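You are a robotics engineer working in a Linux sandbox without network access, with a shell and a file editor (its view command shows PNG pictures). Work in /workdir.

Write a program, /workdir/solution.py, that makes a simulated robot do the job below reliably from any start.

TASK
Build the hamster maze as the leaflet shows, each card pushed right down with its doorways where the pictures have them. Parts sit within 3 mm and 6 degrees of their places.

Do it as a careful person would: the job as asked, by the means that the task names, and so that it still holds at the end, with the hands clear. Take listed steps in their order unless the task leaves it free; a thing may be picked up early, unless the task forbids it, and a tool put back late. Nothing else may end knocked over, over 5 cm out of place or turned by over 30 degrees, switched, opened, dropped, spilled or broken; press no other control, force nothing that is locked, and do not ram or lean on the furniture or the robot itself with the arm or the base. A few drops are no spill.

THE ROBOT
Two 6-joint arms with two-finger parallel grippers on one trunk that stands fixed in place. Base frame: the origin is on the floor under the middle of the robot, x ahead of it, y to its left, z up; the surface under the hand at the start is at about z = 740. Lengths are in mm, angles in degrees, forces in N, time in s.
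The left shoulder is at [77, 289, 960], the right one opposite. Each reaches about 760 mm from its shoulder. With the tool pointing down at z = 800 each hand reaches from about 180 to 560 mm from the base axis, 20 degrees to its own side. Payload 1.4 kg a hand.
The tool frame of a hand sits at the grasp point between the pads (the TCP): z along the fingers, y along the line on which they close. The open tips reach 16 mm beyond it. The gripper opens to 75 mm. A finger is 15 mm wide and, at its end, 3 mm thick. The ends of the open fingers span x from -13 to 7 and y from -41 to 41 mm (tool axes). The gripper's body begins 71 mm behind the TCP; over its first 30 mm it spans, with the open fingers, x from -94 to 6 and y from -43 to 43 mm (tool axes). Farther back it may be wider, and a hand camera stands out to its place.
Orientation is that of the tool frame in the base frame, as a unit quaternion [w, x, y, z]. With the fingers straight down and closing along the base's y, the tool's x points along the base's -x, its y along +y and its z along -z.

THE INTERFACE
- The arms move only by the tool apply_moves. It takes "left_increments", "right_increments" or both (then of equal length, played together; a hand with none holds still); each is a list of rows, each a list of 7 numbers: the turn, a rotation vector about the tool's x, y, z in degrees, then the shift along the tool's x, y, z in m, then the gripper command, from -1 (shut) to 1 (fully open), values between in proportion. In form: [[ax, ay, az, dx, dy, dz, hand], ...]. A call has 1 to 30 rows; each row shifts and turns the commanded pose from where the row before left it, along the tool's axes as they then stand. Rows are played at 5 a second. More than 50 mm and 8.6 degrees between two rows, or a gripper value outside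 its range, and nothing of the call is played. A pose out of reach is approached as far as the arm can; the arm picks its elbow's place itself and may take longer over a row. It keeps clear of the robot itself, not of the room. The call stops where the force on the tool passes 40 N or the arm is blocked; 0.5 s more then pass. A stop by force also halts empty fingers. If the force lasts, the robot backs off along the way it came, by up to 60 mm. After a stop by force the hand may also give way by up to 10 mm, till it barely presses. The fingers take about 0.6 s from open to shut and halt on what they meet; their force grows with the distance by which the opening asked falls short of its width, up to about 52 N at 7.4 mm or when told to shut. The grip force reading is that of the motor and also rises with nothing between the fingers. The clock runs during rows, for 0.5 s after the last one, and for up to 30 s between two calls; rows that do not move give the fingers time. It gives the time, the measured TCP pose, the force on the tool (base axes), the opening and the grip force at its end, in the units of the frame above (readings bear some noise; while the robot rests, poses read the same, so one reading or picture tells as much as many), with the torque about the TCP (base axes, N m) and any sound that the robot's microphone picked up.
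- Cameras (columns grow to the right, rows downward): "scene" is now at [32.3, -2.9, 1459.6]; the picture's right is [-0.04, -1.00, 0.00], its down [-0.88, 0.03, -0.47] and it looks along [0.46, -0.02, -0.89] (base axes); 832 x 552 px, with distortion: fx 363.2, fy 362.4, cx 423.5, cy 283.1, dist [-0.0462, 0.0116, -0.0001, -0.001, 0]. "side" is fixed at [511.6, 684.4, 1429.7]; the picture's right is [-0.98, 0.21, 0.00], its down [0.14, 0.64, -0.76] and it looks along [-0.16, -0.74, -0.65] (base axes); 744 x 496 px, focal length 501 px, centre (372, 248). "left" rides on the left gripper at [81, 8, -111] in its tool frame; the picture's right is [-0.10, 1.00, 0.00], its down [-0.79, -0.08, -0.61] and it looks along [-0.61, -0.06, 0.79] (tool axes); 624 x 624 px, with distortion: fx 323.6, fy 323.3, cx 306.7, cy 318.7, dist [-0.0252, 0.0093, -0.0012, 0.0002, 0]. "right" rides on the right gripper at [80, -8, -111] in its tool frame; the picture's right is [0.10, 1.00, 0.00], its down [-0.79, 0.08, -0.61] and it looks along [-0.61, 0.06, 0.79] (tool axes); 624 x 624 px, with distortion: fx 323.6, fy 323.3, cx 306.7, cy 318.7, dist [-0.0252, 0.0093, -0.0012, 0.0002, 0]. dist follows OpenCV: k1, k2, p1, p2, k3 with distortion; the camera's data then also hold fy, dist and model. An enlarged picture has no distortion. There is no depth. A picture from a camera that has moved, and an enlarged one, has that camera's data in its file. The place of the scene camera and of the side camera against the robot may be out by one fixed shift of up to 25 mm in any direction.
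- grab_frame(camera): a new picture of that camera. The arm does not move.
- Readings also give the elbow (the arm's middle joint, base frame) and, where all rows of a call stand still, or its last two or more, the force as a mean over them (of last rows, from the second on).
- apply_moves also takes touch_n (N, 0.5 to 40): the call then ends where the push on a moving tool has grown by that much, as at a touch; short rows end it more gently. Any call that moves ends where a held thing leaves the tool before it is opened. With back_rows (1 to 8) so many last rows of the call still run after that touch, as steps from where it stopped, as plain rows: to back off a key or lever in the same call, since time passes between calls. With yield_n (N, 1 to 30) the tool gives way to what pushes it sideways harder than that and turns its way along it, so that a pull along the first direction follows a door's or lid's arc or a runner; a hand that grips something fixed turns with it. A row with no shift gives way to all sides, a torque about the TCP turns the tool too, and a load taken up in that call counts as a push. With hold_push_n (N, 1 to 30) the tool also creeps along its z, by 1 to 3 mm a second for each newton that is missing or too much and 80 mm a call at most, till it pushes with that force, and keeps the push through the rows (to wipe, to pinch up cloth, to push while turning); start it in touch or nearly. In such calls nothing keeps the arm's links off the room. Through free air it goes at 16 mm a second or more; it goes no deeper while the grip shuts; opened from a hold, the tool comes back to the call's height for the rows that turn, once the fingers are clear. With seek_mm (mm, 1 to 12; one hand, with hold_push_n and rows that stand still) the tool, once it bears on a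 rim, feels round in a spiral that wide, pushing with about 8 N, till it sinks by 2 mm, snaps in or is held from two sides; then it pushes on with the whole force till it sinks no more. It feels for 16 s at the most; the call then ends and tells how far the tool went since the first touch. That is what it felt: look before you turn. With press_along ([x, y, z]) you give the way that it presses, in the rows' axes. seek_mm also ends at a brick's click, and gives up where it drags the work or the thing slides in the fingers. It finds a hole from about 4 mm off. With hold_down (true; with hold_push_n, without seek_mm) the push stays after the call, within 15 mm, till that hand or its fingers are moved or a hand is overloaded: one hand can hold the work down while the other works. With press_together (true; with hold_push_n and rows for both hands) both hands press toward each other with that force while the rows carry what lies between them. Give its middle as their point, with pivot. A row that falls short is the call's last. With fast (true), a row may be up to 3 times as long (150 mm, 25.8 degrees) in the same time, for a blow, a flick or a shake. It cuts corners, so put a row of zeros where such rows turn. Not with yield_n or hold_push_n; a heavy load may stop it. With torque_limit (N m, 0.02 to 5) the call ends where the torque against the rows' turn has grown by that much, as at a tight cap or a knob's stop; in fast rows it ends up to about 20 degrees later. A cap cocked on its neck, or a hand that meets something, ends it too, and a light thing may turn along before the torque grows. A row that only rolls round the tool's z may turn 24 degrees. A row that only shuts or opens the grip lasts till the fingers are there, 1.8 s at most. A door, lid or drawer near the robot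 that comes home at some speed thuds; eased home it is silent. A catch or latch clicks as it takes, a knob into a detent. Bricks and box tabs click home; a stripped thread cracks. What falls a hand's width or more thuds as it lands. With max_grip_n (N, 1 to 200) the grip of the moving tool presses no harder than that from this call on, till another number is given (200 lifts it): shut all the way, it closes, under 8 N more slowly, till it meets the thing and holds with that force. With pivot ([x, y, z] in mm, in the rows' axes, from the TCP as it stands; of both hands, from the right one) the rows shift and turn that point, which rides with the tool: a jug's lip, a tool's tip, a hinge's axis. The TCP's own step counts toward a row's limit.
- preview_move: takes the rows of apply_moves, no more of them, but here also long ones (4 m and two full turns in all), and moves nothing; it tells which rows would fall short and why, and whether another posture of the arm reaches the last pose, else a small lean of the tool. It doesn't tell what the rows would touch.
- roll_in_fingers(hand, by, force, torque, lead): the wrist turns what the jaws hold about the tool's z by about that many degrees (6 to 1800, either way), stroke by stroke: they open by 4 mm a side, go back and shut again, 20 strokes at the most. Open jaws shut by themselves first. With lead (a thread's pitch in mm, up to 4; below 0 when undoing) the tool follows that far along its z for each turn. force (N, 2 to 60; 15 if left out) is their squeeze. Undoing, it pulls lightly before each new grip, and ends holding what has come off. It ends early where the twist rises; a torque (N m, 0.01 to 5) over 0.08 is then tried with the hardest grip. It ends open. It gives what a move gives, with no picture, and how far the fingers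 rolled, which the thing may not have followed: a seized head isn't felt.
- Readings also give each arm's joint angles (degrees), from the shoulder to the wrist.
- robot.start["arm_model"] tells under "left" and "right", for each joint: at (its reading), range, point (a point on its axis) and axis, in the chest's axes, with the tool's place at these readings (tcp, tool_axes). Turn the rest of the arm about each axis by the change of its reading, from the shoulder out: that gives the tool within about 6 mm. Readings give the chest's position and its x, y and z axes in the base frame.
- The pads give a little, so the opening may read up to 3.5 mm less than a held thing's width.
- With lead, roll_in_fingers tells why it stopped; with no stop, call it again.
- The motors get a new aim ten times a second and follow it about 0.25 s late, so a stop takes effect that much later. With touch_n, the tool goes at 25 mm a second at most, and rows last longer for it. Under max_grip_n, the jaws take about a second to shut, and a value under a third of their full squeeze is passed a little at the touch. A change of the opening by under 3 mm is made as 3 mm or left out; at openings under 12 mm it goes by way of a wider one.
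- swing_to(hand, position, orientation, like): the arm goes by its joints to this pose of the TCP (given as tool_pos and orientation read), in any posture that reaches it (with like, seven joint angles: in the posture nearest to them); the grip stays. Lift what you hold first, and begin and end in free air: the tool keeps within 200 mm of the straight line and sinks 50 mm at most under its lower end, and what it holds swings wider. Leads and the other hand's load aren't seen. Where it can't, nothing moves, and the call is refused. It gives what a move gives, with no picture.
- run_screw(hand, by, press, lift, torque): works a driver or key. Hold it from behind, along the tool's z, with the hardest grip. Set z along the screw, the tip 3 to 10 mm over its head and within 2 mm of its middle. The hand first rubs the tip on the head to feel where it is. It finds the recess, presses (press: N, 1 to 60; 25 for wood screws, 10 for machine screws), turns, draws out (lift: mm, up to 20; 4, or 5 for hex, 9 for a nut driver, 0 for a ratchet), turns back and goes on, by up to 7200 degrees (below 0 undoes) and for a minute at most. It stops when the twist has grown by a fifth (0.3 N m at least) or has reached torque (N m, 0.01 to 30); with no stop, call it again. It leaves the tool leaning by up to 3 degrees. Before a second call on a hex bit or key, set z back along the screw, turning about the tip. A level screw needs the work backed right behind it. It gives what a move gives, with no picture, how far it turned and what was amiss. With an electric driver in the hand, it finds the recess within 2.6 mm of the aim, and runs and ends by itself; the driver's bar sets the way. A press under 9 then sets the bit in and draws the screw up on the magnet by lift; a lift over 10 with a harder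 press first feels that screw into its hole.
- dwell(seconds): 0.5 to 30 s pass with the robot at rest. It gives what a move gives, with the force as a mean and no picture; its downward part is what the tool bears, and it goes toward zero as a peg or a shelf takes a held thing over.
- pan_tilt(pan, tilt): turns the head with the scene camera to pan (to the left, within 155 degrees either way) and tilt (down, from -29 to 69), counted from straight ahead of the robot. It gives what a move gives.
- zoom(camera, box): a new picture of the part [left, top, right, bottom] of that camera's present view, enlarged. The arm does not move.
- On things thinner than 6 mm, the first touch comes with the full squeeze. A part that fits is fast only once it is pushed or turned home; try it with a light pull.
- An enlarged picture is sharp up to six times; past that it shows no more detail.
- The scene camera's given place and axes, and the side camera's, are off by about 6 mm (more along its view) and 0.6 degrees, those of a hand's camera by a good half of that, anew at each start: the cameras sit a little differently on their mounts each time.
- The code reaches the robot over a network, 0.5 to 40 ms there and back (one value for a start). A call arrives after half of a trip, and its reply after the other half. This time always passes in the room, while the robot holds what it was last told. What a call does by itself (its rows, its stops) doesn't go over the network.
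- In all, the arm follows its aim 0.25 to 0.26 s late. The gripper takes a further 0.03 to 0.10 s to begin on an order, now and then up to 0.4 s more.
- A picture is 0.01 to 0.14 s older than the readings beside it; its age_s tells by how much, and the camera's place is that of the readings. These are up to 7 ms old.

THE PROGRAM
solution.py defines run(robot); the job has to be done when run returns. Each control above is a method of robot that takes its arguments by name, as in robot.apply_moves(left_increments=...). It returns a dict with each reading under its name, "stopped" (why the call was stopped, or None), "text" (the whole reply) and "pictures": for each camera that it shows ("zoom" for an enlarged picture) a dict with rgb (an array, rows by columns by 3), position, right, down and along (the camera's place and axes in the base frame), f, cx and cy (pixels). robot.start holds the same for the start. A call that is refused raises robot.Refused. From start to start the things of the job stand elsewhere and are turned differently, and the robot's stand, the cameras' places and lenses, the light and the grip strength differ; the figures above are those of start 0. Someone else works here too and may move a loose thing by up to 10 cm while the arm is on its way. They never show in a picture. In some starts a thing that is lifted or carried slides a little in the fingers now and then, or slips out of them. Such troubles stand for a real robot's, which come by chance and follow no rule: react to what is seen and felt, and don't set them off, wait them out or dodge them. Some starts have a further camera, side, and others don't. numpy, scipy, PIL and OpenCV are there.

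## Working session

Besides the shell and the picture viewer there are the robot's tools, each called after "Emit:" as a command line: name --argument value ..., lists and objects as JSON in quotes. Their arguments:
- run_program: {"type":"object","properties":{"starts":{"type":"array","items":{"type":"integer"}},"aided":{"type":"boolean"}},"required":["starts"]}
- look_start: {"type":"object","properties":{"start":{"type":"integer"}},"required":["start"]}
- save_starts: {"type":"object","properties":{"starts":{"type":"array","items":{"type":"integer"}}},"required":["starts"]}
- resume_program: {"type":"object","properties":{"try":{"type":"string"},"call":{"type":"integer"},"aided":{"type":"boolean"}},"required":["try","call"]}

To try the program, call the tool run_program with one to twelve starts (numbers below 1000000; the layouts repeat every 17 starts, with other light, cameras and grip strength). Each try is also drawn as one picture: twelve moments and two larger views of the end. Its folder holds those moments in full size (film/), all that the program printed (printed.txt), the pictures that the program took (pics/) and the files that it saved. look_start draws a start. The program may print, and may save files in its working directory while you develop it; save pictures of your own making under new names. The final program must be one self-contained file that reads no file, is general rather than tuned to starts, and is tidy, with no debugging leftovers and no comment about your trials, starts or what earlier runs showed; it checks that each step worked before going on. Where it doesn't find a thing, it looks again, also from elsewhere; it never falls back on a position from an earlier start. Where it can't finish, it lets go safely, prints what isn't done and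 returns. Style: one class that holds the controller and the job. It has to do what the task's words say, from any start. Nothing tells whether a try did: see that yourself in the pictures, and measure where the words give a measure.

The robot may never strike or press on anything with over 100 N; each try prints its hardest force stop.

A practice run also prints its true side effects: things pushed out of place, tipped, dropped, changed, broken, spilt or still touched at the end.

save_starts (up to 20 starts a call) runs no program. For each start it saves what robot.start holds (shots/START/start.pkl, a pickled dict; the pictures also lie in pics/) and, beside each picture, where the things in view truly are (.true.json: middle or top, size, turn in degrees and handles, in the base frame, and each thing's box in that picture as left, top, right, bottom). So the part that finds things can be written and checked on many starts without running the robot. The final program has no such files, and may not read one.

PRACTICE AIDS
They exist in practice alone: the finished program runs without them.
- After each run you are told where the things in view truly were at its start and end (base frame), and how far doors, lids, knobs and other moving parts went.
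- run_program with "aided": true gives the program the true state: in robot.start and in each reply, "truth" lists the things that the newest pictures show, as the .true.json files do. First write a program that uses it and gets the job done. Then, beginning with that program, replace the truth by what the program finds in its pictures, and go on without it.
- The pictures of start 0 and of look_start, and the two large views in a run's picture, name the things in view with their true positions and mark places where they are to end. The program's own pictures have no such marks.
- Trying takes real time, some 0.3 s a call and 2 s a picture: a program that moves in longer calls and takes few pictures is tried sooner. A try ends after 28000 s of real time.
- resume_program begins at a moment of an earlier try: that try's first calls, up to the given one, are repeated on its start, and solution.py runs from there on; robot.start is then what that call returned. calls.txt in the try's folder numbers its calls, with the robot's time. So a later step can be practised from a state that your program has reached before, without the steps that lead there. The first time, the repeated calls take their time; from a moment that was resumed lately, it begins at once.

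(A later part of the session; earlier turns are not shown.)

```bash
cd /workdir; cat src/f_class.py
```

```text
# ---------------------------------------------------------------- the job


class MazeBuilder:
    """Moves the arms, looks through the cameras and builds the maze part by part."""

    class Setback(Exception):
        """A step that did not work."""

    def __init__(self, robot):
        self.robot, self.troubles = robot, (self.Setback, robot.Refused)
        self.arms = [new_arm(hand) for hand in SIDES]
        self.parts = kit_parts()
        self.maze, self.board, self.room = maze_shape(), board_shape(), shape()
        self.head_error, self.ruled_out, self.latest = np.eye(4), [], None
        for arm in self.arms:
            arm.joints = arm.aim = reading_joints(robot.start, arm.hand)
            arm.width = robot.start[arm.hand + "_gripper_width"]

    # ------------------------------------------------------------ moving

    def note(self, arm, reply, path=()):
        """Take in the readings after a path; the joints trail their motors by the gears' play."""
        motors = reading_joints(reply, arm.hand)
        for joints in [*(motors + step - path[-1] for step in path), motors]:
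            arm.joints = np.clip(arm.joints, joints - PLAY, joints + PLAY)
        arm.slack, arm.width = (arm.joints - motors) / PLAY, reply[arm.hand + "_gripper_width"]

    def swing(self, arm, aim):
        """Set the joints' aim outright, which sheds the drift of the rows; gives the reply, or None if refused."""
        tool = forward(arm.hand, aim)
        try:
            reply = self.robot.swing_to(hand=arm.hand, position=tool[:3, 3].tolist(), like=np.insert(aim, 2, 0).tolist(),
                                        orientation=np.roll(Rotation.from_matrix(tool[:3, :3]).as_quat(), 1).tolist())
        except self.robot.Refused as refusal:  #D
            self.log("REFUSED", refusal)  #D
            return None  #D
        except self.robot.Refused:
            return None
        arm.aim = aim
        return reply

    def send(self, arm, aims, **options):
        """Play joint aims as rows, or a single one as a swing; gives the reply and whether all were played."""
        aims = np.clip(aims, np.maximum(JOINT_LOW + 1, [-180, -180, 29, -180, -180, -180]), JOINT_HIGH - 1)
        reply = self.swing(arm, aims[0]) if len(aims) == 1 else None
        if reply and not reply["stopped"]:
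            return reply, True
        rows, last = [], forward(arm.hand, arm.aim)
        for aim in aims:
            whole = gap(last, forward(arm.hand, aim))
            count = int(max(size(whole[:3]) / 42, size(whole[3:]) / 7.5)) + 1
            for joints in np.linspace(arm.aim, aim, count + 1)[1:]:
                step, last = gap(last, forward(arm.hand, joints)), forward(arm.hand, joints)
                rows.append([*step[3:], *step[:3] / 1000, arm.grip])
            arm.aim = aim
        for k in range(0, len(rows), 30):
            if not (reply and reply["stopped"]):
                reply = self.robot.apply_moves(**{arm.hand + "_increments": np.array(rows[k:k + 30]).tolist()}, **options)
            if reply["stopped"] or "as far as the arm can" in reply["text"]:
                self.log("SHORT", arm.hand, reply["stopped"], [l for l in reply["text"].split("\n") if " as far" in l])  #D
                arm.aim = reading_joints(reply, arm.hand)
                return self.swing(arm, arm.aim) or reply, False
        return reply, True

    def play(self, arm, path, free=True, insist=0.0):
        """Follow a path of joint angles, with each aim leading by its joint's friction, and wait till the joints rest.

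        In free air the friction is learnt anew; insist is how much more of its lead a joint that lags may keep.
        """
        start = last = arm.joints
        lag = np.clip(arm.aim - start, arm.friction[0] - insist, arm.friction[1] + insist)
        low, high, aims = np.minimum(arm.friction[0], lag), np.maximum(arm.friction[1], lag), []
        lag = np.where((np.array(path) == start).all(0), 0, lag)
        for joints in path:
            lag, last = np.clip(lag + (8 if len(path) > 1 else 80) * (joints - last), low, high), joints
            aims.append(joints + lag)
        whole = self.send(arm, aims)[1]
        self.note(arm, self.robot.dwell(seconds=0.5), path)
        if arm.held and arm.width < arm.held_width - 2:
            raise self.Setback("the " + arm.held.name + " has slipped out of the fingers")
        whole = whole and not (free and len(path) > 1 and tool_at(arm)[2, 3] > tool_at(arm, path[-1])[2, 3] + BLOCKED)
        if free and whole:
            run = path[-1] - [start, *path][-min(3, len(path)) - 1]
            for row, sign in enumerate((-1, 1)):
                went = (sign * run > (0.3 if len(path) > 1 else 0.02)) & ((sign * (arm.joints - start) > 0.25) | (len(path) == 1))
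                found = sign * np.clip(sign * (arm.aim - arm.joints), 0.3 * FRICTION, 2 * FRICTION)
                arm.friction[row] += 0.35 * went * (found - arm.friction[row])
        return whole

    def set_grip(self, arm, width, **options):
        arm.grip = float(np.clip(width / 37.5 - 1, -1, 1))
        self.note(arm, self.send(arm, [arm.aim] * 3, **options)[0])

    def stroke(self, arm, target, step=5.0, **options):
        """Go straight up or down to a tool pose, along the upright line through it."""
        above = tool_at(arm)[2, 3] - target[2, 3]
        heights = np.linspace(above, 0, int(abs(above) / step) + 2)[1:]
        return self.play(arm, joints_for(arm, np.array([shift(z=z) @ target for z in heights]))[0], **options)

    def descend(self, arm, target, allowed, step=5.0):
        """Come over a tool pose as exactly as is allowed, and go down to it through free air."""
        over = shift(z=tool_at(arm)[2, 3] - target[2, 3]) @ target
        if joints_for(arm, over)[1] > 5:
            self.settle(arm, over, pose(FINGERTIP), allowed)
        if not any(self.stroke(arm, target, step) for _ in range(2)):
            raise self.Setback("the " + arm.hand + " hand has met something on its way down")

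    def things(self, without=None):
        """All that stands on and about the board, other than the maze."""
        return joined([self.room] + [moved(part.pose, part.shape) for part in self.parts
                                     if part.pose is not None and part is not without])

    def scenery(self, without=None):
        return solid(joined([self.maze, self.board, self.things(without)]))

    def hand_skin(self, arm):
        """Points on a hand and on what it holds, in the tool's frame."""
        return np.vstack([hand_points(arm.width)] + ([apply(arm.hold, arm.held.skin)] if arm.held else []))

    def lifted(self, arm, joints, rise):
        """Joint angles that hold the tool higher, drawn toward the shoulder as far as the reach demands."""
        tool = tool_at(arm, joints)
        inward = unit((arm_mount(arm, arm.errors) @ [60, 300 * SIDES[arm.hand], 0, 1] - tool[:, 3])[:2])
        options, leeway = joints_for(arm, np.array([shift(*inward * k, rise) @ tool for k in range(0, 121, 10)]))
        return options[np.argmax(leeway > 8)] if rise and leeway.max() > 8 else joints - [0, rise / 7, 0, 0, 0, 0]

    def route(self, arm, goal):
        """A path to joint angles that keeps the hand and its load over everything, or the best there is."""
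        relief = relief_of(self.scenery())
        skin = self.hand_skin(arm)
        routes = []
        for first, second in sorted(itertools.product((0, 30, 70, 120), repeat=2), key=sum):
            stops = [arm.joints, self.lifted(arm, arm.joints, first), self.lifted(arm, goal, second), goal]
            path = [joints for a, b in chain(stops) if size(b - a) > 0.01
                    for joints in np.linspace(a, b, int(size((b - a) * [8, 8, 7, 5, 5, 4]) / 10) + 2)[1:]]
            points = carried(np.array([tool_at(arm, joints) for joints in [arm.joints, *path, goal]]), skin)
            away = np.minimum(*(np.linalg.norm(points - end, axis=-1) for end in (points[0], points[-1])))
            room = np.select([away < 25, away < 50], [headroom(relief, points, wide) for wide in (0, 5)],
                             headroom(relief, points, 12))
            shortfall = max(0, (np.minimum(14, away / 4) - room)[away > 8].max(initial=0))
            tight = body_room(arm, np.array([arm.joints, *path, goal]), arm.width)
            shortfall += max(0, min(15, tight[0], tight[-1]) - tight.min()) / 2
            routes.append((shortfall, len(routes), path or [goal]))
            if not shortfall:
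                break
        shortfall, _, path = min(routes)
        self.log("route", len(routes), round(shortfall, 1), len(path))  #D
        if shortfall > 10:
            raise self.Setback("there is no free way for the " + arm.hand + " hand")
        return path

    def travel(self, arm, goal):
        """Go to joint angles; an arm that is stopped twice tries from a pose in the open."""
        for stop in (goal, goal, POISED, goal):
            path = self.route(arm, stop)
            if self.play(arm, path[1:-3:2] + path[-3:]) and stop is goal:
                return
        raise self.Setback("the " + arm.hand + " arm is blocked")

    def other(self, arm):
        return self.arms[arm is self.arms[0]]

    def park(self, arm):
        if size(arm.joints - PARKED) > 6:
            self.travel(arm, PARKED)

    def approach(self, arm, target, rise):
        """Go to a safe height over a tool pose, with the other arm out of the way."""
        self.park(self.other(arm))
        self.latest = arm, joints_for(arm, target)[0]
        room = headroom(relief_of(self.scenery()), apply(target, self.hand_skin(arm)), 15).min()
        self.travel(arm, self.lifted(*self.latest, np.clip(15 - room, rise, 95)))

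    def settle(self, arm, target, point, allowed, dip=False, rounds=6):
        """Bring a point of the tool to where a tool pose has it, by the few joints that pay their scatter.

        allowed is the miss that counts as one: shifts and turns in the axes of the point's frame. With dip,
        a miss along the arc of the shoulder counts only by its height.
        """
        for _ in range(rounds):
            slopes, weights = slopes_of(lambda joints: tool_at(arm, joints) @ point, arm.joints), np.eye(6)
            if dip:
                weights[:, 2] = np.where(np.arange(6) == 2, 1, -slopes[:, 1] / slopes[2, 1])
            weights /= allowed[:, None]
            slopes, miss = weights @ slopes, weights @ gap(tool_at(arm) @ point, target @ point)
            choices = []
            for used in map(np.array, itertools.product((False, True), repeat=6)):
                step = used * np.linalg.solve((slopes * used).T @ (slopes * used) + 0.01 * np.eye(6), (slopes * used).T @ miss)
                choices.append((size(miss - slopes @ step)**2 + 0.7 * size(slopes * SCATTER * used)**2, tuple(step)))
            cost, step = min(choices)
            if cost > size(miss)**2 - 0.5 or not self.play(arm, [arm.joints + step], insist=4):
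                return
```

```bash
cd /workdir; cat src/g_see.py
```

```text
    # ------------------------------------------------------------ seeing

    def picture(self, camera, box=None):
        if box is None:
            return make_view(self.robot.grab_frame(camera=camera)["pictures"][camera])
        return make_view(self.robot.zoom(camera=camera, box=[int(edge) for edge in box])["pictures"]["zoom"])

    def enlarged(self, camera, view, point, span):
        """An enlarged picture of so many mm of a view round a point."""
        whole = np.array(view.rgb.shape[1::-1])
        half = whole / 2 * np.clip(span * scale_at(view, point) / whole[1], 1 / 6, 1)
        centre = np.clip(project(view, point), half, whole - half)
        closer = self.picture(camera, np.round([*centre - half, *centre + half]))
        closer.camera, closer.screen = view.camera @ inv(view.given) @ closer.camera, view.screen
        return closer

    def robot_shape(self, without=None):
        """The arms, hands and platform in the kit's frame."""
        bodies = [moved(self.arms[0].base, shape([PLATFORM]))]
        for arm in self.arms:
            if arm is not without:
                true = arm.joints + joint_errors(arm, arm.joints, arm.errors)
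                bodies.append(moved(arm_mount(arm, arm.errors), arm_shape(arm.hand, true)))
                bodies.append(moved(tool_at(arm), hand_shape(arm.width)))
        return joined(bodies)

    def loads(self):
        return joined([moved(tool_at(arm) @ arm.hold, arm.held.shape) for arm in self.arms if arm.held])

    def find_mount(self, arm):
        """Where the hand's camera sits, from the outline of the open fingers against different backgrounds."""
        self.set_grip(arm, 75)
        views = [make_view(self.robot.start["pictures"][arm.hand])]
        given = inv(reading_pose(self.robot.start, arm.hand)) @ views[0].camera
        outline, spread = moved(inv(given), finger_outline(arm.width)), np.array([2, 2, 5, 0.3, 0.3, 0.3])
        trials = [shift(*offset) for offset in itertools.product(range(-9, 10), range(-9, 10), range(-20, 21, 2))]
        for posture in (POISED, PARKED, POISED + [25, 0, 0, 0, 0, 0]):
            self.play(arm, list(np.linspace(arm.joints, posture, 14)[1:]))
            views = [self.picture(arm.hand), views[0]]
            for view in views:
                view.camera = np.eye(4)
            starts = [search(view, outline, np.eye(4), trials, spread, 3, enough=0.93, count=12).pose for view in views]
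            fit = max((fit_edges(views, outline, start, spread, [4, 3, 2, 2]) for start in starts), key=lambda fit: fit.share)
            self.log("mount", arm.hand, fit.share, gap(np.eye(4), fit.pose))  #D
            if fit.share > 0.82:
                arm.mount = given @ inv(fit.pose)
                return
        raise self.Setback("the " + arm.hand + " camera does not show the fingers")

    def find_kit(self):
        """Find the board and the leaflet with the head's camera."""
        for arm in self.arms:
            arm.base = np.eye(4)
        kit = joined([self.maze, self.board] + [moved(part.pose, part.shape) for part in self.parts if not part.loose])
        for pan, tilt in ((3, 58), (20, 52), (-15, 52), (3, 68), (45, 50), (-45, 50)):
            self.robot.pan_tilt(pan=pan, tilt=tilt)
            self.robot.dwell(seconds=0.5)
            view = self.picture("scene")
            view.screen = self.robot_shape()
            fit = max((fit_edges([view], kit, shift(z=z) @ start, [20, 20, 15, 1, 1, 2], [12, 8, 6, 4, 3, 2, 2])
                       for z in (0, 15) for start in board_poses(view, 757)), key=lambda fit: fit.share)
            self.log("kit", fit.share, fit.pose[:3, 3], turn_vector(fit.pose))  #D
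            if fit.share > 0.6 and fit.count > 300:
                break
        else:
            raise self.Setback("the kit is not to be seen")
        level = pose(fit.pose[:3, 3]) @ spin(2, heading(fit.pose))
        for arm in self.arms:
            arm.base = inv(level)
        self.head_error = level @ inv(fit.pose)
        view.camera, view.screen = inv(fit.pose) @ view.camera, joined([self.robot_shape(), kit])
        trials = [shift(x, y, TABLE) @ spin(2, angle)
                  for x in range(150, 300, 8) for y in range(-200, 201, 8) for angle in range(-18, 19, 3)]
        leaflet = search(view, leaflet_shape(), shift(200, 0, TABLE), trials, np.array([8, 8, 0.3, 0.1, 0.1, 2]), 4, enough=0.85)
        self.log("leaflet", leaflet.share, leaflet.pose[:3, 3], heading(leaflet.pose))  #D
        stands = [leaflet.pose] if leaflet.share > 0.55 else [shift(165, y, TABLE) for y in (-200, 200)]
        self.room = solid(joined([moved(frame, leaflet_shape()) for frame in stands]))

    def overview(self, pan, tilt):
        """A picture from the head, with the camera's place corrected by the kit's edges."""
        self.robot.pan_tilt(pan=pan, tilt=tilt)
        self.robot.dwell(seconds=0.5)
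        view = self.picture("scene")
        view.camera, view.screen = self.arms[0].base @ self.head_error @ view.given, joined([self.robot_shape(), self.loads()])
        fit = fit_edges([view], self.landmarks(), np.eye(4), [6, 6, 6, 0.7, 0.7, 0.7], [6, 4, 3, 2, 2])
        self.log("overview", fit.share, fit.step)  #D
        if fit.share > 0.6:
            view.camera = inv(fit.pose) @ view.camera
        return view

    def look(self, arm):
        """A picture from a hand, with the camera's place corrected by the kit's edges; the arm's model learns from it."""
        covariance = foresee(arm)
        tool, view = tool_at(arm), self.picture(arm.hand)
        view.camera = tool @ arm.mount
        view.screen = joined([moved(tool, hand_shape(arm.width)), self.robot_shape(arm), self.loads()])
        fit = fit_kit(view, self.landmarks(), tool, covariance)
        found = inv(fit.pose) @ tool
        self.log("look", arm.hand, round(fit.share, 2), int(fit.count), gap(tool, found), fit.doubt[[0, 1, 2, 5]])  #D
        if fit.share > 0.58 and fit.count > 80:
            learn(arm, found, np.repeat([0.1 + 2 * fit.doubt[:3].max(), 0.03 + 2 * fit.doubt[3:].max()], 3))
            view.camera = found @ arm.mount
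        view.tool = view.camera @ inv(arm.mount)
        self.keep(arm, view)  #D
        return view

    def look_at(self, arm, part):
        """A hand's picture of a part, with all else as its screen."""
        view = self.look(arm)
        view.screen = joined([moved(view.tool, hand_shape(arm.width)), self.scenery(part)])
        return view

    def landmarks(self):
        """What a camera steers by: all that stands still, with the edges of what stands exactly."""
        return joined([self.maze, self.board, self.room] + [
            moved(part.pose, solid(part.shape) if part.loose or part.done else part.shape)
            for part in self.parts if part.pose is not None])

    def survey(self):
        """Give a first pose to the loose parts that have none, from enlarged pictures of the head."""
        missing = [part for part in self.parts if part.loose and part.pose is None]
        scores = {part.name: 0.5 for part in missing}
        for arm in self.arms:
            self.park(arm)
        for pan, tilt in ((3, 58), (35, 55), (-30, 55)):
            view = self.overview(pan, tilt)
            for y, x in itertools.product((260, -260), (-110, 130)):
                if min(scores.values()) > 0.8:
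                    return
                tile = self.enlarged("scene", view, (x, y, 0), 370)
                for part in missing:
                    scenery = self.scenery(part)
                    tile.screen = joined([self.robot_shape(), scenery])
                    for point in sightings(tile, part, self.things(part), (-260, -520), (270, 520), 5):
                        if scores[part.name] < 0.8 and all(size((point - other)[:2]) > 20 for other in self.ruled_out):
                            for fit in locate(tile, part, point, relief_of(scenery))[:1]:
                                self.log("sighting", part.name, point, fit.score, apply(fit.pose, part.middle))  #D
                                if fit.score > scores[part.name]:
                                    part.pose, scores[part.name] = fit.pose, fit.score

    def viewpoint(self, part, avoid):
        """The arm and the tool pose that show a part best, from another side than the poses to avoid.

        A part in its seat is seen from low down, which tells its height.
        """
        point, scenery = apply(part.pose, part.middle if part.loose else (0, 0, part.top)), self.scenery(part)
        tools = np.array([pose(point) @ spin(2, yaw) @ spin(1, lean) @ DOWN @ shift(z=-far)
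                          for yaw in range(0, 360, 20) for lean in (-45, -30, -15, 0, 15) for far in (80, 120)])
        tools = tools[headroom(relief_of(scenery), carried(tools, hand_points(75)), 15).min(1) > 15]
        options = [(np.inf, None, None)]
        for arm in self.arms:
            for tool, joints, leeway in zip(tools, *joints_for(arm, tools)):
                if leeway > 10 and body_room(arm, joints, 75) > 20:
                    camera = tool @ arm.mount
                    eye = camera[:3, 3]
                    cost = 12 * hidden(eye, apply(part.pose, part.core), scenery).mean() + size(eye - point) / 40
                    cost += 4 * unit(eye) @ camera[:3, 2] + 40 / leeway + abs(joints[5]) / 60 + 3 * tool[2, 2]
                    cost += shunning(arm, joints) + (0 if part.loose else 8 * unit(eye - point)[2])
                    options.append((cost + sum(6 * max(0, tool[:3, 0] @ other[:3, 0]) for other in avoid), arm, tool))
        return min(options, key=lambda option: option[0])[1:]

    def examine(self, arm, part):
        """An enlarged picture of a loose part at or near its last place, and the poses that it may have there."""
        view, point = self.look_at(arm, part), apply(part.pose, part.middle)
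        spots = sightings(view, part, self.things(part), np.round(point[:2] - 120), np.round(point[:2] + 120), 3)
        for spot in [point] + sorted((spot for spot in spots if size(spot - point) > 12), key=lambda spot: size(spot - point)):
            closer = self.enlarged(arm.hand, view, spot, part.span)
            fits = locate(closer, part, spot, relief_of(self.scenery(part)))
            self.log("examine", part.name, spot, *[x for fit in fits[:1] for x in (fit.share, int(fit.count), fit.cover, apply(fit.pose, part.middle), fit.pose[:3, 2])], [(round(float(f.score), 2), round(float(np.degrees(np.arccos(f.pose[2, 2].clip(-1, 1)))))) for f in fits])  #D
            if fits and fits[0].score > 0.6 and fits[0].cover > 0.2:
                return closer, fits
        return view, []

    def study(self, part):
        """Look at a loose part from side after side, until one pose fits clearly best; tells whether it is there."""
        tried, views = [], []
        for attempt in range(3):
            arm, tool = self.viewpoint(part, tried)
            if not arm or attempt == 2 and not views:
                break
            tried.append(tool)
            self.approach(arm, tool, 0)
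            self.set_grip(arm, 75)
            view, fits = self.examine(arm, part)
            if fits:
                scores = np.array([fit.score + sum(refine(other, part, fit.pose, 1.5).score for other in views) for fit in fits])
                views.append(view)
                part.pose = fits[scores.argmax()].pose
                self.log("study", scores)  #D
                if (scores > scores.max() - 0.12).sum() == 1:
                    break
        return bool(views)

    def find_standing(self, part):
        """Look for a card or the flag in its rack and in its seat, from two sides; tells whether it is in either."""
        slides = range(-96, 97, 8) if part.feet.max() > 30 else (0,)
        angles = range(-180, 180, 15) if part.swivel > 1 else (0,)
        turns = [spin(2, angle) @ spin(0, tilt) for angle in angles for tilt in RACK_TILTS]
        spread = np.array([4, 0.5, 3, 2, 1, 2 * part.swivel])
        for frame, moves in ((part.home, [shift(x) for x in slides]), (part.goal, [shift(z=z) for z in range(0, 50, 6)])):
            part.pose, tried = frame, [frame, frame @ spin(2, 180)]
            for _ in range(2):
                arm, tool = self.viewpoint(part, tried)
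                if arm:
                    tried.append(tool)
                    self.approach(arm, tool, 0)
                    trials = [frame @ move @ turned for move in moves for turned in turns]
                    fit = search(self.look_at(arm, part), part.shape, frame, trials, spread, 4)
                    self.log("standing?", fit.share, fit.count, gap(frame, fit.pose))  #D
                    if fit.share > 0.65 and not fit.blind:
                        part.pose = fit.pose
                        return True
        part.pose = None
        return False

    def find(self, part):
        """Make sure of where a part is, and of how a loose one lies."""
        if not part.loose:
            part.known = self.find_standing(part)
            if part.known:
                return
        for _ in range(4 * part.loose):
            if part.pose is None:
                self.survey()
            if part.pose is None:
                break
            if self.study(part):
                part.known, self.ruled_out = True, []
                return
            self.ruled_out.append(apply(part.pose, part.middle))
            part.pose = None
        raise self.Setback("the " + part.name + " is not to be found")

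    def follow(self, arm, part):
        """Look again at a part that is about to be taken, and correct the pose of a loose one."""
        view = self.look_at(arm, part)
        if part.loose:
            view = self.enlarged(arm.hand, view, apply(part.pose, part.middle), part.span)
            fit = polish(view, part, refine(view, part, part.pose, 2))
            part.known = fit.blind or fit.share > 0.55 or fit.share > 0.35 and fit.cover > 0.3
            self.log("follow", round(fit.share, 2), int(fit.count), round(fit.cover, 2), gap(part.pose, fit.pose)[[0, 1, 5]])  #D
        else:
            fit = fit_racked(view, part)
            part.known = fit.blind or fit.share > 0.42
            self.log("standing", round(fit.share, 2), int(fit.count), fit.step, fit.doubt)  #D
        if not part.known:
            raise self.Setback("the " + part.name + " is not where it was")
        if part.loose and not fit.blind:
            part.pose = wary(view, part.pose, fit.pose, part.middle)

    def fit_hold(self, arm, view, holds):
        """Fit the loose part in a hand, from some poses that it may have there; tells whether it was seen well."""
        part, fits = arm.held, []
        start = pose(apply(view.tool @ holds[0], part.middle))
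        closer = self.enlarged(arm.hand, view, start[:3, 3], part.span * 0.9)
        for hold in holds:
            placed = inv(start) @ view.tool @ hold
            fit = fit_edges([closer], moved(placed, part.shape), start, [1.5, 1.5, 0.4, 3, 3, 4],
                            reaches_at(scale_at(closer, start[:3, 3]), 2.5))
            fit.hold = inv(view.tool) @ wary(closer, start, fit.pose, np.zeros(3)) @ placed
            fits.append(fit)
            self.log("gripped", round(fit.share, 2), int(fit.count), fit.step, fit.doubt, gap(inv(holds[0]), inv(fit.hold)))  #D
        fit = max(fits, key=lambda fit: fit.share)
        arm.hold = fit.hold
        return not fit.blind and fit.share > 0.45

    def take_hold(self, arm, part, grasp):
        """Find how a part that has just been gripped sits in the fingers, and lift it.

        The fingers centre a part between them, and turn it square to their faces unless they have it by two corners.
        """
        view = self.look_at(arm, part)
        if not part.loose:
            part.pose = fit_racked(view, part).pose
        before = inv(view.tool) @ part.pose
        squared = inv(grasp @ nudge(gap(grasp, inv(before)) * [1, 0, 1, 0, 1, 0]))
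        centred = pose(apply(squared, part.middle) - apply(before, part.middle)) @ before
        holds = squared, blend(squared, centred, 0.5), centred
        arm.held, arm.held_width, arm.hold, part.pose = part, arm.width, squared, None
        seen = not part.loose or self.fit_hold(arm, view, holds)
        sunk = -headroom(relief_of(self.scenery()), apply(view.tool @ arm.hold, part.skin), 1).min()
        self.rise(arm, max(35 if seen else 60, sunk + 15))
        if not seen:
            self.fit_hold(arm, self.look_at(arm, part), holds)
        self.watch(arm)

    def lookout(self, arm, point):
        """Bring a free hand to where its camera sees a point from the hand's own side; tells whether it could."""
        side, relief = SIDES[arm.hand], relief_of(self.scenery())
        y = side * max(side * apply(arm.base, (0, 300 * side, 0))[1], side * point[1] + 320)
        for back, z in itertools.product((60, 140, 220, 0), (280, 330)):
            eye = np.array([point[0] - back, y, z])
            sight = unit(point - eye)
            aimed = spin(2, np.degrees(np.arctan2(sight[1], sight[0]))) @ spin(1, np.degrees(np.arcsin(-sight[2])) - 40)
            tool = pose(eye) @ aimed @ DOWN @ pose(-arm.mount[:3, 3])
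            joints, leeway = joints_for(arm, tool)
            room = min(body_room(arm, joints, arm.width), headroom(relief, apply(tool, hand_points(arm.width)), 15).min())
            if leeway > 10 and room > 20:
                if size(joints - arm.joints) > 8:
                    self.travel(arm, joints)
                return True
        return False

    def side_view(self, part, frame, helper=None):
        """An enlarged picture of a part at a pose: from a free hand if the part faces that way, or else from the head."""
        point = apply(frame, part.middle)
        if helper and (part.round or not part.loose and abs(frame[1, 1]) > 0.7) and self.lookout(helper, point):
            camera, view, robot = helper.hand, self.look(helper), self.robot_shape(helper)
            robot = joined([robot, moved(view.tool, hand_shape(helper.width))])
        else:
            camera, view, robot = "scene", self.overview(3, 58), self.robot_shape()
        closer = self.enlarged(camera, view, point, 90 + 2 * part.feet.max())
        reaches = reaches_at(scale_at(closer, point), 3)
        fit = fit_edges([closer], self.landmarks(), np.eye(4), [1.5] * 3 + [0.2] * 3, reaches, point)
        self.log("side view", camera, round(fit.share, 2), int(fit.count), fit.step, fit.doubt[:3])  #D
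        closer.camera, closer.screen = inv(fit.pose) @ closer.camera, joined([robot, self.scenery(part)])
        self.keep_side(closer, part, frame)  #D
        return closer

    def watch(self, arm, closely=False):
        """Look at the kit and at the part in the hand, which may have slid down or turned; gives the part's pose.

        The hand's own camera sees a card end on, and so shows only a gross slide; closely adds a view from the side.
        The height of a loose part is left to the hand's camera, which tells it better.
        """
        part = arm.held
        view = self.look_at(arm, part)
        if closely:
            arm.hold = refit_hold([view, self.side_view(part, tool_at(arm) @ arm.hold, self.other(arm))], part, arm.hold)
        if part.loose or not closely:
            arm.hold = refit_hold([view], part, arm.hold)
        self.truth(arm, view.tool)  #D
        return view.tool @ arm.hold
```

```bash
cd /workdir; cat src/h_job.py src/y_run.py; cat dev/full.py dev/hook.py; cat Q L
```

```text
    # ------------------------------------------------------------ handling

    def giving_way(self, part):
        """The scenery as the fingers meet it at a part: the cards beside a loose one tilt a little in their racks."""
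        bodies = [self.maze, self.board, self.room]
        for other in self.parts:
            if other is not part and other.pose is not None:
                gives = part.loose and not other.done and other.feet.max() > 30
                side = np.sign(apply(inv(other.pose), part.pose[:3, 3])[1])
                bodies.append(moved(other.pose @ shift(y=-2.5 * side * gives), other.shape))
        return joined(bodies)

    def pick(self, part):
        """Take a part up; gives the arm that holds it."""
        if not part.known:
            self.find(part)
        move = best_pick(self.arms, part, relief_of(self.giving_way(part)))
        if move.cost >= BARRED:
            raise self.Setback("no hand can bring the " + part.name + " to its place")
        arm, grasp, width = move.arm, move.tool, move.grasp.width
        part.pose = part.pose @ move.twin
        gape = widest_gape(relief_of(self.scenery(part)), part.pose @ grasp, move.span, 5)
        self.log("PICK", part.name, arm.hand, round(move.cost, 1), "width", width, "span", move.span, "gape", gape, getattr(move, "skew", ""), (part.pose @ grasp)[:3, 2], (part.pose @ grasp)[:3, 3])  #D
        self.set_grip(arm, move.span + gape)
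        self.approach(arm, part.pose @ grasp, 45)
        self.follow(arm, part)
        self.descend(arm, shift(z=24) @ part.pose @ grasp, ROUGHLY)
        self.follow(arm, part)
        self.descend(arm, part.pose @ grasp, np.array([2, 0.4 + gape / 20, 4, 1.5, 2, 1.5]), 4)
        self.follow(arm, part)
        self.settle(arm, part.pose @ grasp, pose(FINGERTIP), np.array([1.2, 1.5 if part.loose else 0.7, 1, 1.2, 2, 1]))
        self.log("at grasp", gap(part.pose @ grasp @ pose(FINGERTIP), tool_at(arm) @ pose(FINGERTIP)))  #D
        self.set_grip(arm, 0, max_grip_n=part.squeeze if part.loose or width < 10 else GENTLE)
        self.log("width", arm.width)  #D
        if not max(1.5, width - 4.5) < arm.width < move.span + gape - 1.5:
            part.known = not part.loose
            self.set_grip(arm, move.span + gape)
            raise self.Setback("the fingers have missed the " + part.name)
        self.take_hold(arm, part, move.grasp.tool)
        return arm

    def rise(self, arm, height):
        self.stroke(arm, shift(z=height) @ tool_at(arm), free=False)

    def release(self, arm, rest):
        """Let go of the part in a hand, which then has the given pose, and draw the hand up."""
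        part, arm.held = arm.held, None
        self.play(arm, [arm.joints], free=False)
        gape = widest_gape(relief_of(self.scenery(part)), tool_at(arm), arm.width, max(5, 12.5 - arm.width))
        self.set_grip(arm, arm.width + gape)
        part.pose = rest
        self.rise(arm, 45)

    def set_down(self, arm, place):
        """Put a loose part down on its way."""
        part = arm.held
        self.approach(arm, place.pose @ inv(arm.hold), 45)
        self.watch(arm)
        self.descend(arm, shift(z=12) @ place.pose @ inv(arm.hold), ROUGHLY)
        self.watch(arm)
        for depth in (2, 5, 8):
            self.stroke(arm, shift(z=-depth) @ place.pose @ inv(arm.hold), 3, free=False)
            self.log("set down", gap(place.pose, tool_at(arm) @ arm.hold), (tool_at(arm) @ arm.hold)[2, 3] - place.pose[2, 3])  #D
            if (tool_at(arm) @ arm.hold)[2, 3] < place.pose[2, 3] + 1:
                break
        self.release(arm, place.rest)
        part.known = False

    def line_up(self, arm, goal, rim, slack, feet):
        """Bring what a hand holds over a goal's rim, onto the arc on which the shoulder alone lets it in.

        The other joints then stay as they are, and add no scatter.
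        """
        def hover():
            entering = joints_for(arm, shift(z=rim - 1) @ goal @ inv(arm.hold))[0]
            return tool_at(arm, dipped(arm, entering, arm.hold, goal[2, 3] + rim + HOVER))

        allowed = np.array([*slack * 0.45, 3.5, 1, 0.7, np.degrees(0.45 * slack[1] / max(20, feet[:, 0].max()))])
        self.descend(arm, shift(z=2) @ hover(), ROUGHLY, 3)
        for _ in range(3):
            if arm.held:
                self.watch(arm)
            else:
                self.look(arm)
            miss = misses(feet, tool_at(arm, dipped(arm, arm.joints, arm.hold, goal[2, 3] + rim - 1)) @ arm.hold, goal)
            self.log("hover", miss[[0, 3]].ravel(), (tool_at(arm) @ arm.hold)[2, 3] - goal[2, 3] - rim)  #D
            if (np.abs(miss[:, :2]) < 0.65 * slack).all():
                break
            self.settle(arm, hover(), arm.hold, allowed, dip=True)

    def sink(self, arm, goal, rim, entry=np.zeros(3), insist=0.6):
        """Bring what a hand holds down to a goal, in short steps; gives the height at which it stops."""
        hold = arm.hold

        def way(z):
            return pose(entry * np.interp(z - rim, [-25, -8, -3], [0, -1.2, 1])) @ shift(z=z) @ goal @ inv(hold)

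        height, stalls = (tool_at(arm) @ hold)[2, 3] - goal[2, 3], 0
        while stalls < 2 and height > 0.5:
            if height > rim - 1.5:
                low = min(height - 3, max(height - 8, rim - 3.5))
                path = list(np.linspace(arm.joints, dipped(arm, arm.joints, hold, goal[2, 3] + low), 3)[1:])
            else:
                path = joints_for(arm, np.array([way(z) for z in np.linspace(height, max(height - 6.5, -4), 5)[1:]]))[0]
            self.play(arm, path, free=False, insist=insist)
            before, height = height, (tool_at(arm) @ hold)[2, 3] - goal[2, 3]
            stalls = stalls + (0.7 if height > rim + 1.5 else 1) if before - height < 1.5 else 0
            self.log("down", gap(goal, tool_at(arm) @ hold))  #D
        return height

    def insert(self, arm, goal, rim):
        """Put the part in a hand into a seat and let go of it; tells whether it went in."""
        part = arm.held
        self.approach(arm, goal @ inv(arm.hold), max(45, rim + 20))
        self.watch(arm, closely=True)
        for aside in ((0, 0), (0, 0), (0, 0), (1, 0), (-1, 0), (0, 0.5), (0, -0.5)):
            aim = goal @ shift(*part.slack * aside)
            self.line_up(arm, pose(part.entry) @ aim, rim, part.slack, part.feet)
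            down = self.sink(arm, aim, rim, part.entry) < 1
            if down or misses(part.feet, self.watch(arm, closely=True), goal)[:, 2].max() < part.footing * rim - 1:
                self.log("IN", part.name, down)  #D
                self.release(arm, goal)
                return True
            self.log("CAUGHT", misses(part.feet, tool_at(arm) @ arm.hold, goal)[[0, 3]].ravel())  #D
            self.stroke(arm, shift(z=rim + 12) @ goal @ inv(arm.hold), 4, free=False)
        return False

    def put_back(self, arm):
        """Free a hand of a part that will not go in, to take it anew."""
        part = arm.held
        if part.loose:
            self.set_down(arm, best_place(self.arms, arm, relief_of(self.scenery(part)), False))
        elif not self.insert(arm, part.home, part.home_rim):
            raise self.Setback("the " + part.name + " will not go back into its rack")

    def press(self, part):
        """Push a card down in its seat with shut fingers, where it stands highest; gives how high it then feels."""
        relief, half = relief_of(self.scenery(part)), part.feet.max()
        spot = np.clip(30 * part.pose[2, 0], -0.6, 0.6) * half
        places = spot + np.linspace(-0.3, 0.3, 7) * half
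        pushes = [push for yaw in (0, 90) for push in top_grasps(part.top + 3, places, (0,), yaw, 4, yaw / 10)]
        costs = np.array([grasp_costs(arm, relief, part.pose, pushes, -3, 15) for arm in self.arms])
        a, k = least(costs + [push.cost + 4 * size(push.tool[:2, 2]) + abs(apply(push.tool, FINGERTIP)[0] - spot) / 15
                              for push in pushes])
        if costs[a, k] >= BARRED:
            raise self.Setback("no hand can push the " + part.name + " down")
        arm, tool = self.arms[a], part.pose @ pushes[k].tool
        arm.hold = pose(min(TIP_CORNERS, key=lambda corner: apply(tool, corner)[2]), tool[:3, :3].T @ part.goal[:3, :3])
        along = apply(inv(part.goal) @ tool, arm.hold[:3, 3])[0]
        below = part.goal @ shift(along, 0, part.top - 4)
        rim = max(4, apply(inv(below) @ part.pose, (along, 0, part.top))[2])
        self.set_grip(arm, 0, max_grip_n=15)
        self.approach(arm, tool, 25)
        self.look(arm)
        self.line_up(arm, below, rim + 1, np.array([6, 1.4]), np.zeros((4, 3)))
        high = self.sink(arm, below, rim - 1) - 4
        self.log("pressed", high)  #D
        for aside in (3, -3, 0):
            if high > 1.5:
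                high = self.sink(arm, below @ shift(aside), np.inf, insist=2) - 4
                self.log("pressed", high)  #D
        self.rise(arm, 40)
        return high

    def inspect(self, part):
        """Look across a card or the flag in its seat, and correct its pose; gives the doubt about its height.

        The flag's turn is left to the head's camera, which tells it better.
        """
        views = []
        if part.feet.max() < 30:
            for arm in self.arms:
                self.park(arm)
            views.append(self.side_view(part, part.goal))
        arm, tool = self.viewpoint(part, [part.goal, part.goal @ spin(2, 180)])
        if arm:
            self.approach(arm, tool, 0)
            views.append(self.look_at(arm, part))
        starts = [shift(z=z) @ part.goal for z in (0, 5, 10, 16, 22, 28, 35, 42)]
        if part.swivel > 1:
            starts += [part.goal @ spin(2, angle) for angle in (-45, -30, -15, 15, 30, 45)]
            starts += [part.goal @ spin(0, roll) @ spin(1, pitch) for roll in (-1.5, 0, 1.5) for pitch in (-1.5, 0, 1.5)]
        fit = max((fit_edges(views, part.shape, start, part.seating, (8, 6, 4, 3, 2, 2)) for start in starts),
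                  key=lambda fit: fit.share - fit.pose[2, 3] / 200)
        self.log("inspect", arm.hand, round(fit.share, 2), int(fit.count), gap(part.goal, fit.pose), fit.doubt)  #D
        part.pose = fit.pose
        if part.swivel > 1:
            from_head = fit_edges(views[:1], part.shape, fit.pose, part.seating, (6, 4, 3, 2, 2)).pose
            part.pose = fit.pose @ spin(2, heading(inv(fit.pose) @ from_head))
            self.log("swivel", gap(part.goal, part.pose))  #D
        if fit.share < 0.5:
            part.known = False
            raise self.Setback("the " + part.name + " is not in its seat")
        return fit.doubt[2]

    def check(self, part):
        """Look at a part that has been let go in its seat, and push a card down that stands high."""
        def height():
            return misses(part.feet, part.pose, part.goal)[:, 2].max()

        if part.loose:
            part.known = False
            self.find(part)
            allowed = [*np.minimum(part.slack + 0.6, 2.5), 2]
            miss = min(np.abs(misses(part.feet, part.pose @ twin, part.goal) / allowed).max() for twin in part.twins)
            part.done = miss < 1 and part.pose[2, 2] > 0.995
            self.log("placed", part.done, miss, part.pose[:3, 3] - part.goal[:3, 3])  #D
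            return
        doubt = self.inspect(part)
        if part.swivel > 1:
            part.done = height() < 2.5 and size(gap(part.goal, part.pose)[3:]) < 5.5
        else:
            part.done = height() + doubt < 2
            for _ in range(3):
                if not part.done:
                    felt = self.press(part)
                    doubt = self.inspect(part)
                    part.done = felt < 2 and height() < 1.5 + 2 * doubt or height() + doubt < 2
        self.log("placed", part.done)  #D
        part.pose = part.goal if part.done else part.pose

    def advance(self, part):
        """Bring a part to its goal, or a move nearer to it."""
        arm = next((arm for arm in self.arms if arm.held is part), None) or self.pick(part)
        place = best_place(self.arms, arm, relief_of(self.scenery(part)), True)
        self.log("PLACE", round(place.cost, 1), place.pose[:3, 3], place.pose[:3, 2], place.rest is None)  #D
        if place.rest is not None:
            self.set_down(arm, place)
        elif self.insert(arm, place.pose, part.rim):
            self.check(part)
        else:
            self.put_back(arm)
            raise self.Setback("the " + part.name + " has not gone into its seat")

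    def recover(self):
        """Draw the hands up after a setback, and mark the posture that led to it."""
        if self.latest:
            self.latest[0].shunned.append(self.latest[1])
        for arm in self.arms:
            if arm.held and arm.width < arm.held_width - 2:
                part, frame, arm.held = arm.held, tool_at(arm) @ arm.hold, None
                part.pose, part.known = shift(z=-frame[2, 3]) @ frame, False
            if tool_at(arm)[2, 3] < 100:
                self.rise(arm, 45)

    def do_step(self, parts):
        """Work on the parts of one of the leaflet's steps, each in turn, until all are in place."""
        while not all(part.done for part in parts):
            waiting = [arm.held for arm in self.arms if arm.held] or [part for part in parts if not part.done]
            part = max(waiting, key=lambda part: min(part.patience, PATIENCE - 5))
            if part.patience <= 0:
                raise self.Setback("the " + part.name + " will not go to its place")
            part.patience -= 1
            try:
                self.advance(part)
            except self.troubles as setback:
                print("Trying anew, as", setback)
                self.log("SETBACK", setback)  #D
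                self.setback()  #D
                part.patience -= 1
                self.recover()
        for arm in self.arms:
            arm.shunned = []

    def prepare(self):
        """Find the cameras' places on the hands, the kit and the loose parts."""
        for arm in self.arms:
            self.find_mount(arm)
        self.find_kit()
        for arm in self.arms:
            self.look(arm)
        self.survey()

    def let_go(self, arm):
        """Free a hand when the job is given up: the part goes back, or else down on what is under it."""
        try:
            self.put_back(arm)
        except self.troubles:
            if arm.held:
                room = headroom(relief_of(self.scenery()), apply(tool_at(arm), self.hand_skin(arm)), 0).min()
                self.stroke(arm, shift(z=-max(0, room)) @ tool_at(arm), free=False)
                self.release(arm, tool_at(arm) @ arm.hold)

    def build(self):
        try:
            self.prepare()
            steps = [self.parts[:3]] + [[part] for part in self.parts[3:]]
            steps = [steps[k] for k in self.STEPS]  #D
            for parts in steps:
                self.do_step(parts)
        except self.troubles as trouble:
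            print("Stopped, as", trouble)
        for arm in sorted(self.arms, key=lambda arm: not arm.held):
            try:
                if arm.held:
                    self.let_go(arm)
                self.park(arm)
            except self.troubles as trouble:
                print("The", arm.hand, "hand is not clear, as", trouble)
        undone = [part.name for part in self.parts if not part.done]
        print("Not in place: " + ", ".join(undone) if undone else "The maze is built.")


def run(robot):
    MazeBuilder(robot).build()
MazeBuilder.MAXT=6000;MazeBuilder.MAXSET=5

import pickle,time,traceback,os
np.set_printoptions(precision=2,suppress=True,linewidth=220)
_TC={};MazeBuilder.STEPS=range(9);MazeBuilder.PRESS=False;_TR={};_NEW=[];_F=open('log.txt','w');_K=[];_T=[];_t0=time.time()
def _log(self,*a): print('%4d'%getattr(self,'_n',0),*[round(float(x),2) if isinstance(x,(float,np.floating)) else x for x in a],flush=True,file=_F)
def _keep(self,arm,view):
    _K.append(dict(n=self._n,pic=self._p,hand=arm.hand,camera=view.camera,tool=view.tool,width=arm.width,held=arm.held and self.parts.index(arm.held) if False else next((i for i,p in enumerate(self.parts) if p is arm.held),None),hold=arm.hold,poses=[p.pose for p in self.parts],joints=arm.joints,errors=arm.errors,mount=arm.mount))
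    for name,c,t in _NEW:
        if any(a.held and a.held.name.split()[0 if 'hurdle' not in a.held.name else 1] in name and size(c-(tool_at(a)@a.hold)[:3,3])<90 for a in self.arms): continue
        old=[o for o in _TR.setdefault(name,[]) if np.abs(o[0]-c).max()<1.5 and abs(o[1][0]-t['yaw'])<2 and abs(o[1][1]-t['tilt'])<2]
        if not old:
            if len(_TR[name])>('hurdle' in name): self.log('   TRUE',name,c,'yaw',t['yaw'],'tilt',t['tilt'],'foot',t['foot_top_z'][0]-757)
            _TR[name]=_TR[name][-2 if 'hurdle' in name else 99:]+[(c,(t['yaw'],t['tilt']))]
def _truth(self,arm,tool):
    for name,c,t in _NEW:
        if arm.held.name.split()[0 if 'hurdle' not in arm.held.name else 1] in name:
            P=tool@arm.hold;m=apply(P,arm.held.middle if arm.held.loose else [18,0,57.5] if arm.held.name=='flag' else arm.held.shape.middles[0])
            if size(c-m)<40: self.log('   TRUE held minus est',c-m,'tilt',t['tilt'],'est',np.degrees(np.arccos(P[2,2].clip(-1,1))))
def _keep_side(self,view,part,frame): _K.append(dict(_K[-1],n=self._n,pic=self._p,camera=view.camera,side=True,screen=vars(view.screen),frame=frame,part=[i for i,p in enumerate(self.parts) if p is part][0]))
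MazeBuilder.truth=_truth;MazeBuilder.keep_side=_keep_side
def _trace(self,arm,path,start,free,reply):
    _T.append(dict(n=self._n,hand=arm.hand,start=start,goal=path[-1],steps=len(path),end=arm.joints,aim=arm.aim,free=free,friction=arm.friction.copy(),F=reply[arm.hand+'_force']))
MazeBuilder.MAXSET=3;MazeBuilder.MAXT=1500;_S=[]
def _setback(self):
    _S.append(1)
    if len(_S)>=self.MAXSET: raise RuntimeError('too many setbacks')
MazeBuilder.setback=_setback;MazeBuilder.log=_log;MazeBuilder.keep=_keep;MazeBuilder.trace=_trace
class _Spy:
    def __init__(s,robot): s.r=robot;s.start=robot.start;s.Refused=robot.Refused;MazeBuilder._n=0;MazeBuilder._p=0
    def __getattr__(s,name):
        def call(**kw):
            if time.time()-_t0>MazeBuilder.MAXT: raise RuntimeError('too long')
            t=time.time();r=getattr(s.r,name)(**kw);_TC[name]=_TC.get(name,0)+time.time()-t;MazeBuilder._n+=1
            if r['pictures']: MazeBuilder._p+=1
            if r['pictures'] and 'truth' in r:
                o=np.array([t for t in s.start['truth'] if 'blue' in t['name']][0]['centre'])-[15,190,0];_NEW[:]=[(t['name'],np.array(t['centre'])-[o[0],o[1],757],t) for t in r['truth'] if 'yaw' in t]
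            snd=[l for l in r['text'].split('\n') if 'sound' in l or 'microphone' in l or 'left the' in l]
            if r.get('stopped'): print('STOPPED',MazeBuilder._n,r['stopped'],file=_F)
            if snd: print('SOUND',MazeBuilder._n,snd,file=_F)
            return r
        return call
_run=run
def run(robot):
    try: _run(_Spy(robot))
    except (RuntimeError,MazeBuilder.Setback) as e: print('ABORT',e)
    except Exception: print(traceback.format_exc()[-700:])
    finally: pickle.dump((_K,_T),open('log.pkl','wb'));print('real',round(time.time()-_t0),'cpu',round(time.process_time()),{k:round(v) for k,v in _TC.items()});print('\n'*0)
#!/bin/bash
# one line per move
./L $1 | awk '$2=="PICK"{printf "\n%s %s %s %s",$1,$3,$4,($4=="left"||$4=="right")?$5:$5" "$6} $2=="CAUGHT"{printf " C@%s",$1} $2=="IN"{printf " IN%s",($NF=="True")?"":"(high)"} $2=="set"{printf " set"} $2=="pressed"{printf " p%s",$3} $2=="placed"{printf " %s %s",$3,$4} $2=="SETBACK"||$1=="STOPPED"||$1=="SOUND"||$2=="SHORT"||$2=="REFUSED"{printf "\n   !! %s\n",substr($0,1,150)} /SLID/{printf " SLID@%s",$1} END{print ""}'
#!/bin/bash
# usage: ./L start  -> log of the newest run of that start
d=$(ls -d /workdir/runs/*_start$1 | tail -1); sed 's/array//g; s/np.float64//g; s/  */ /g; s/\[ /[/g; s/ \]/]/g' $d/log.txt
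```

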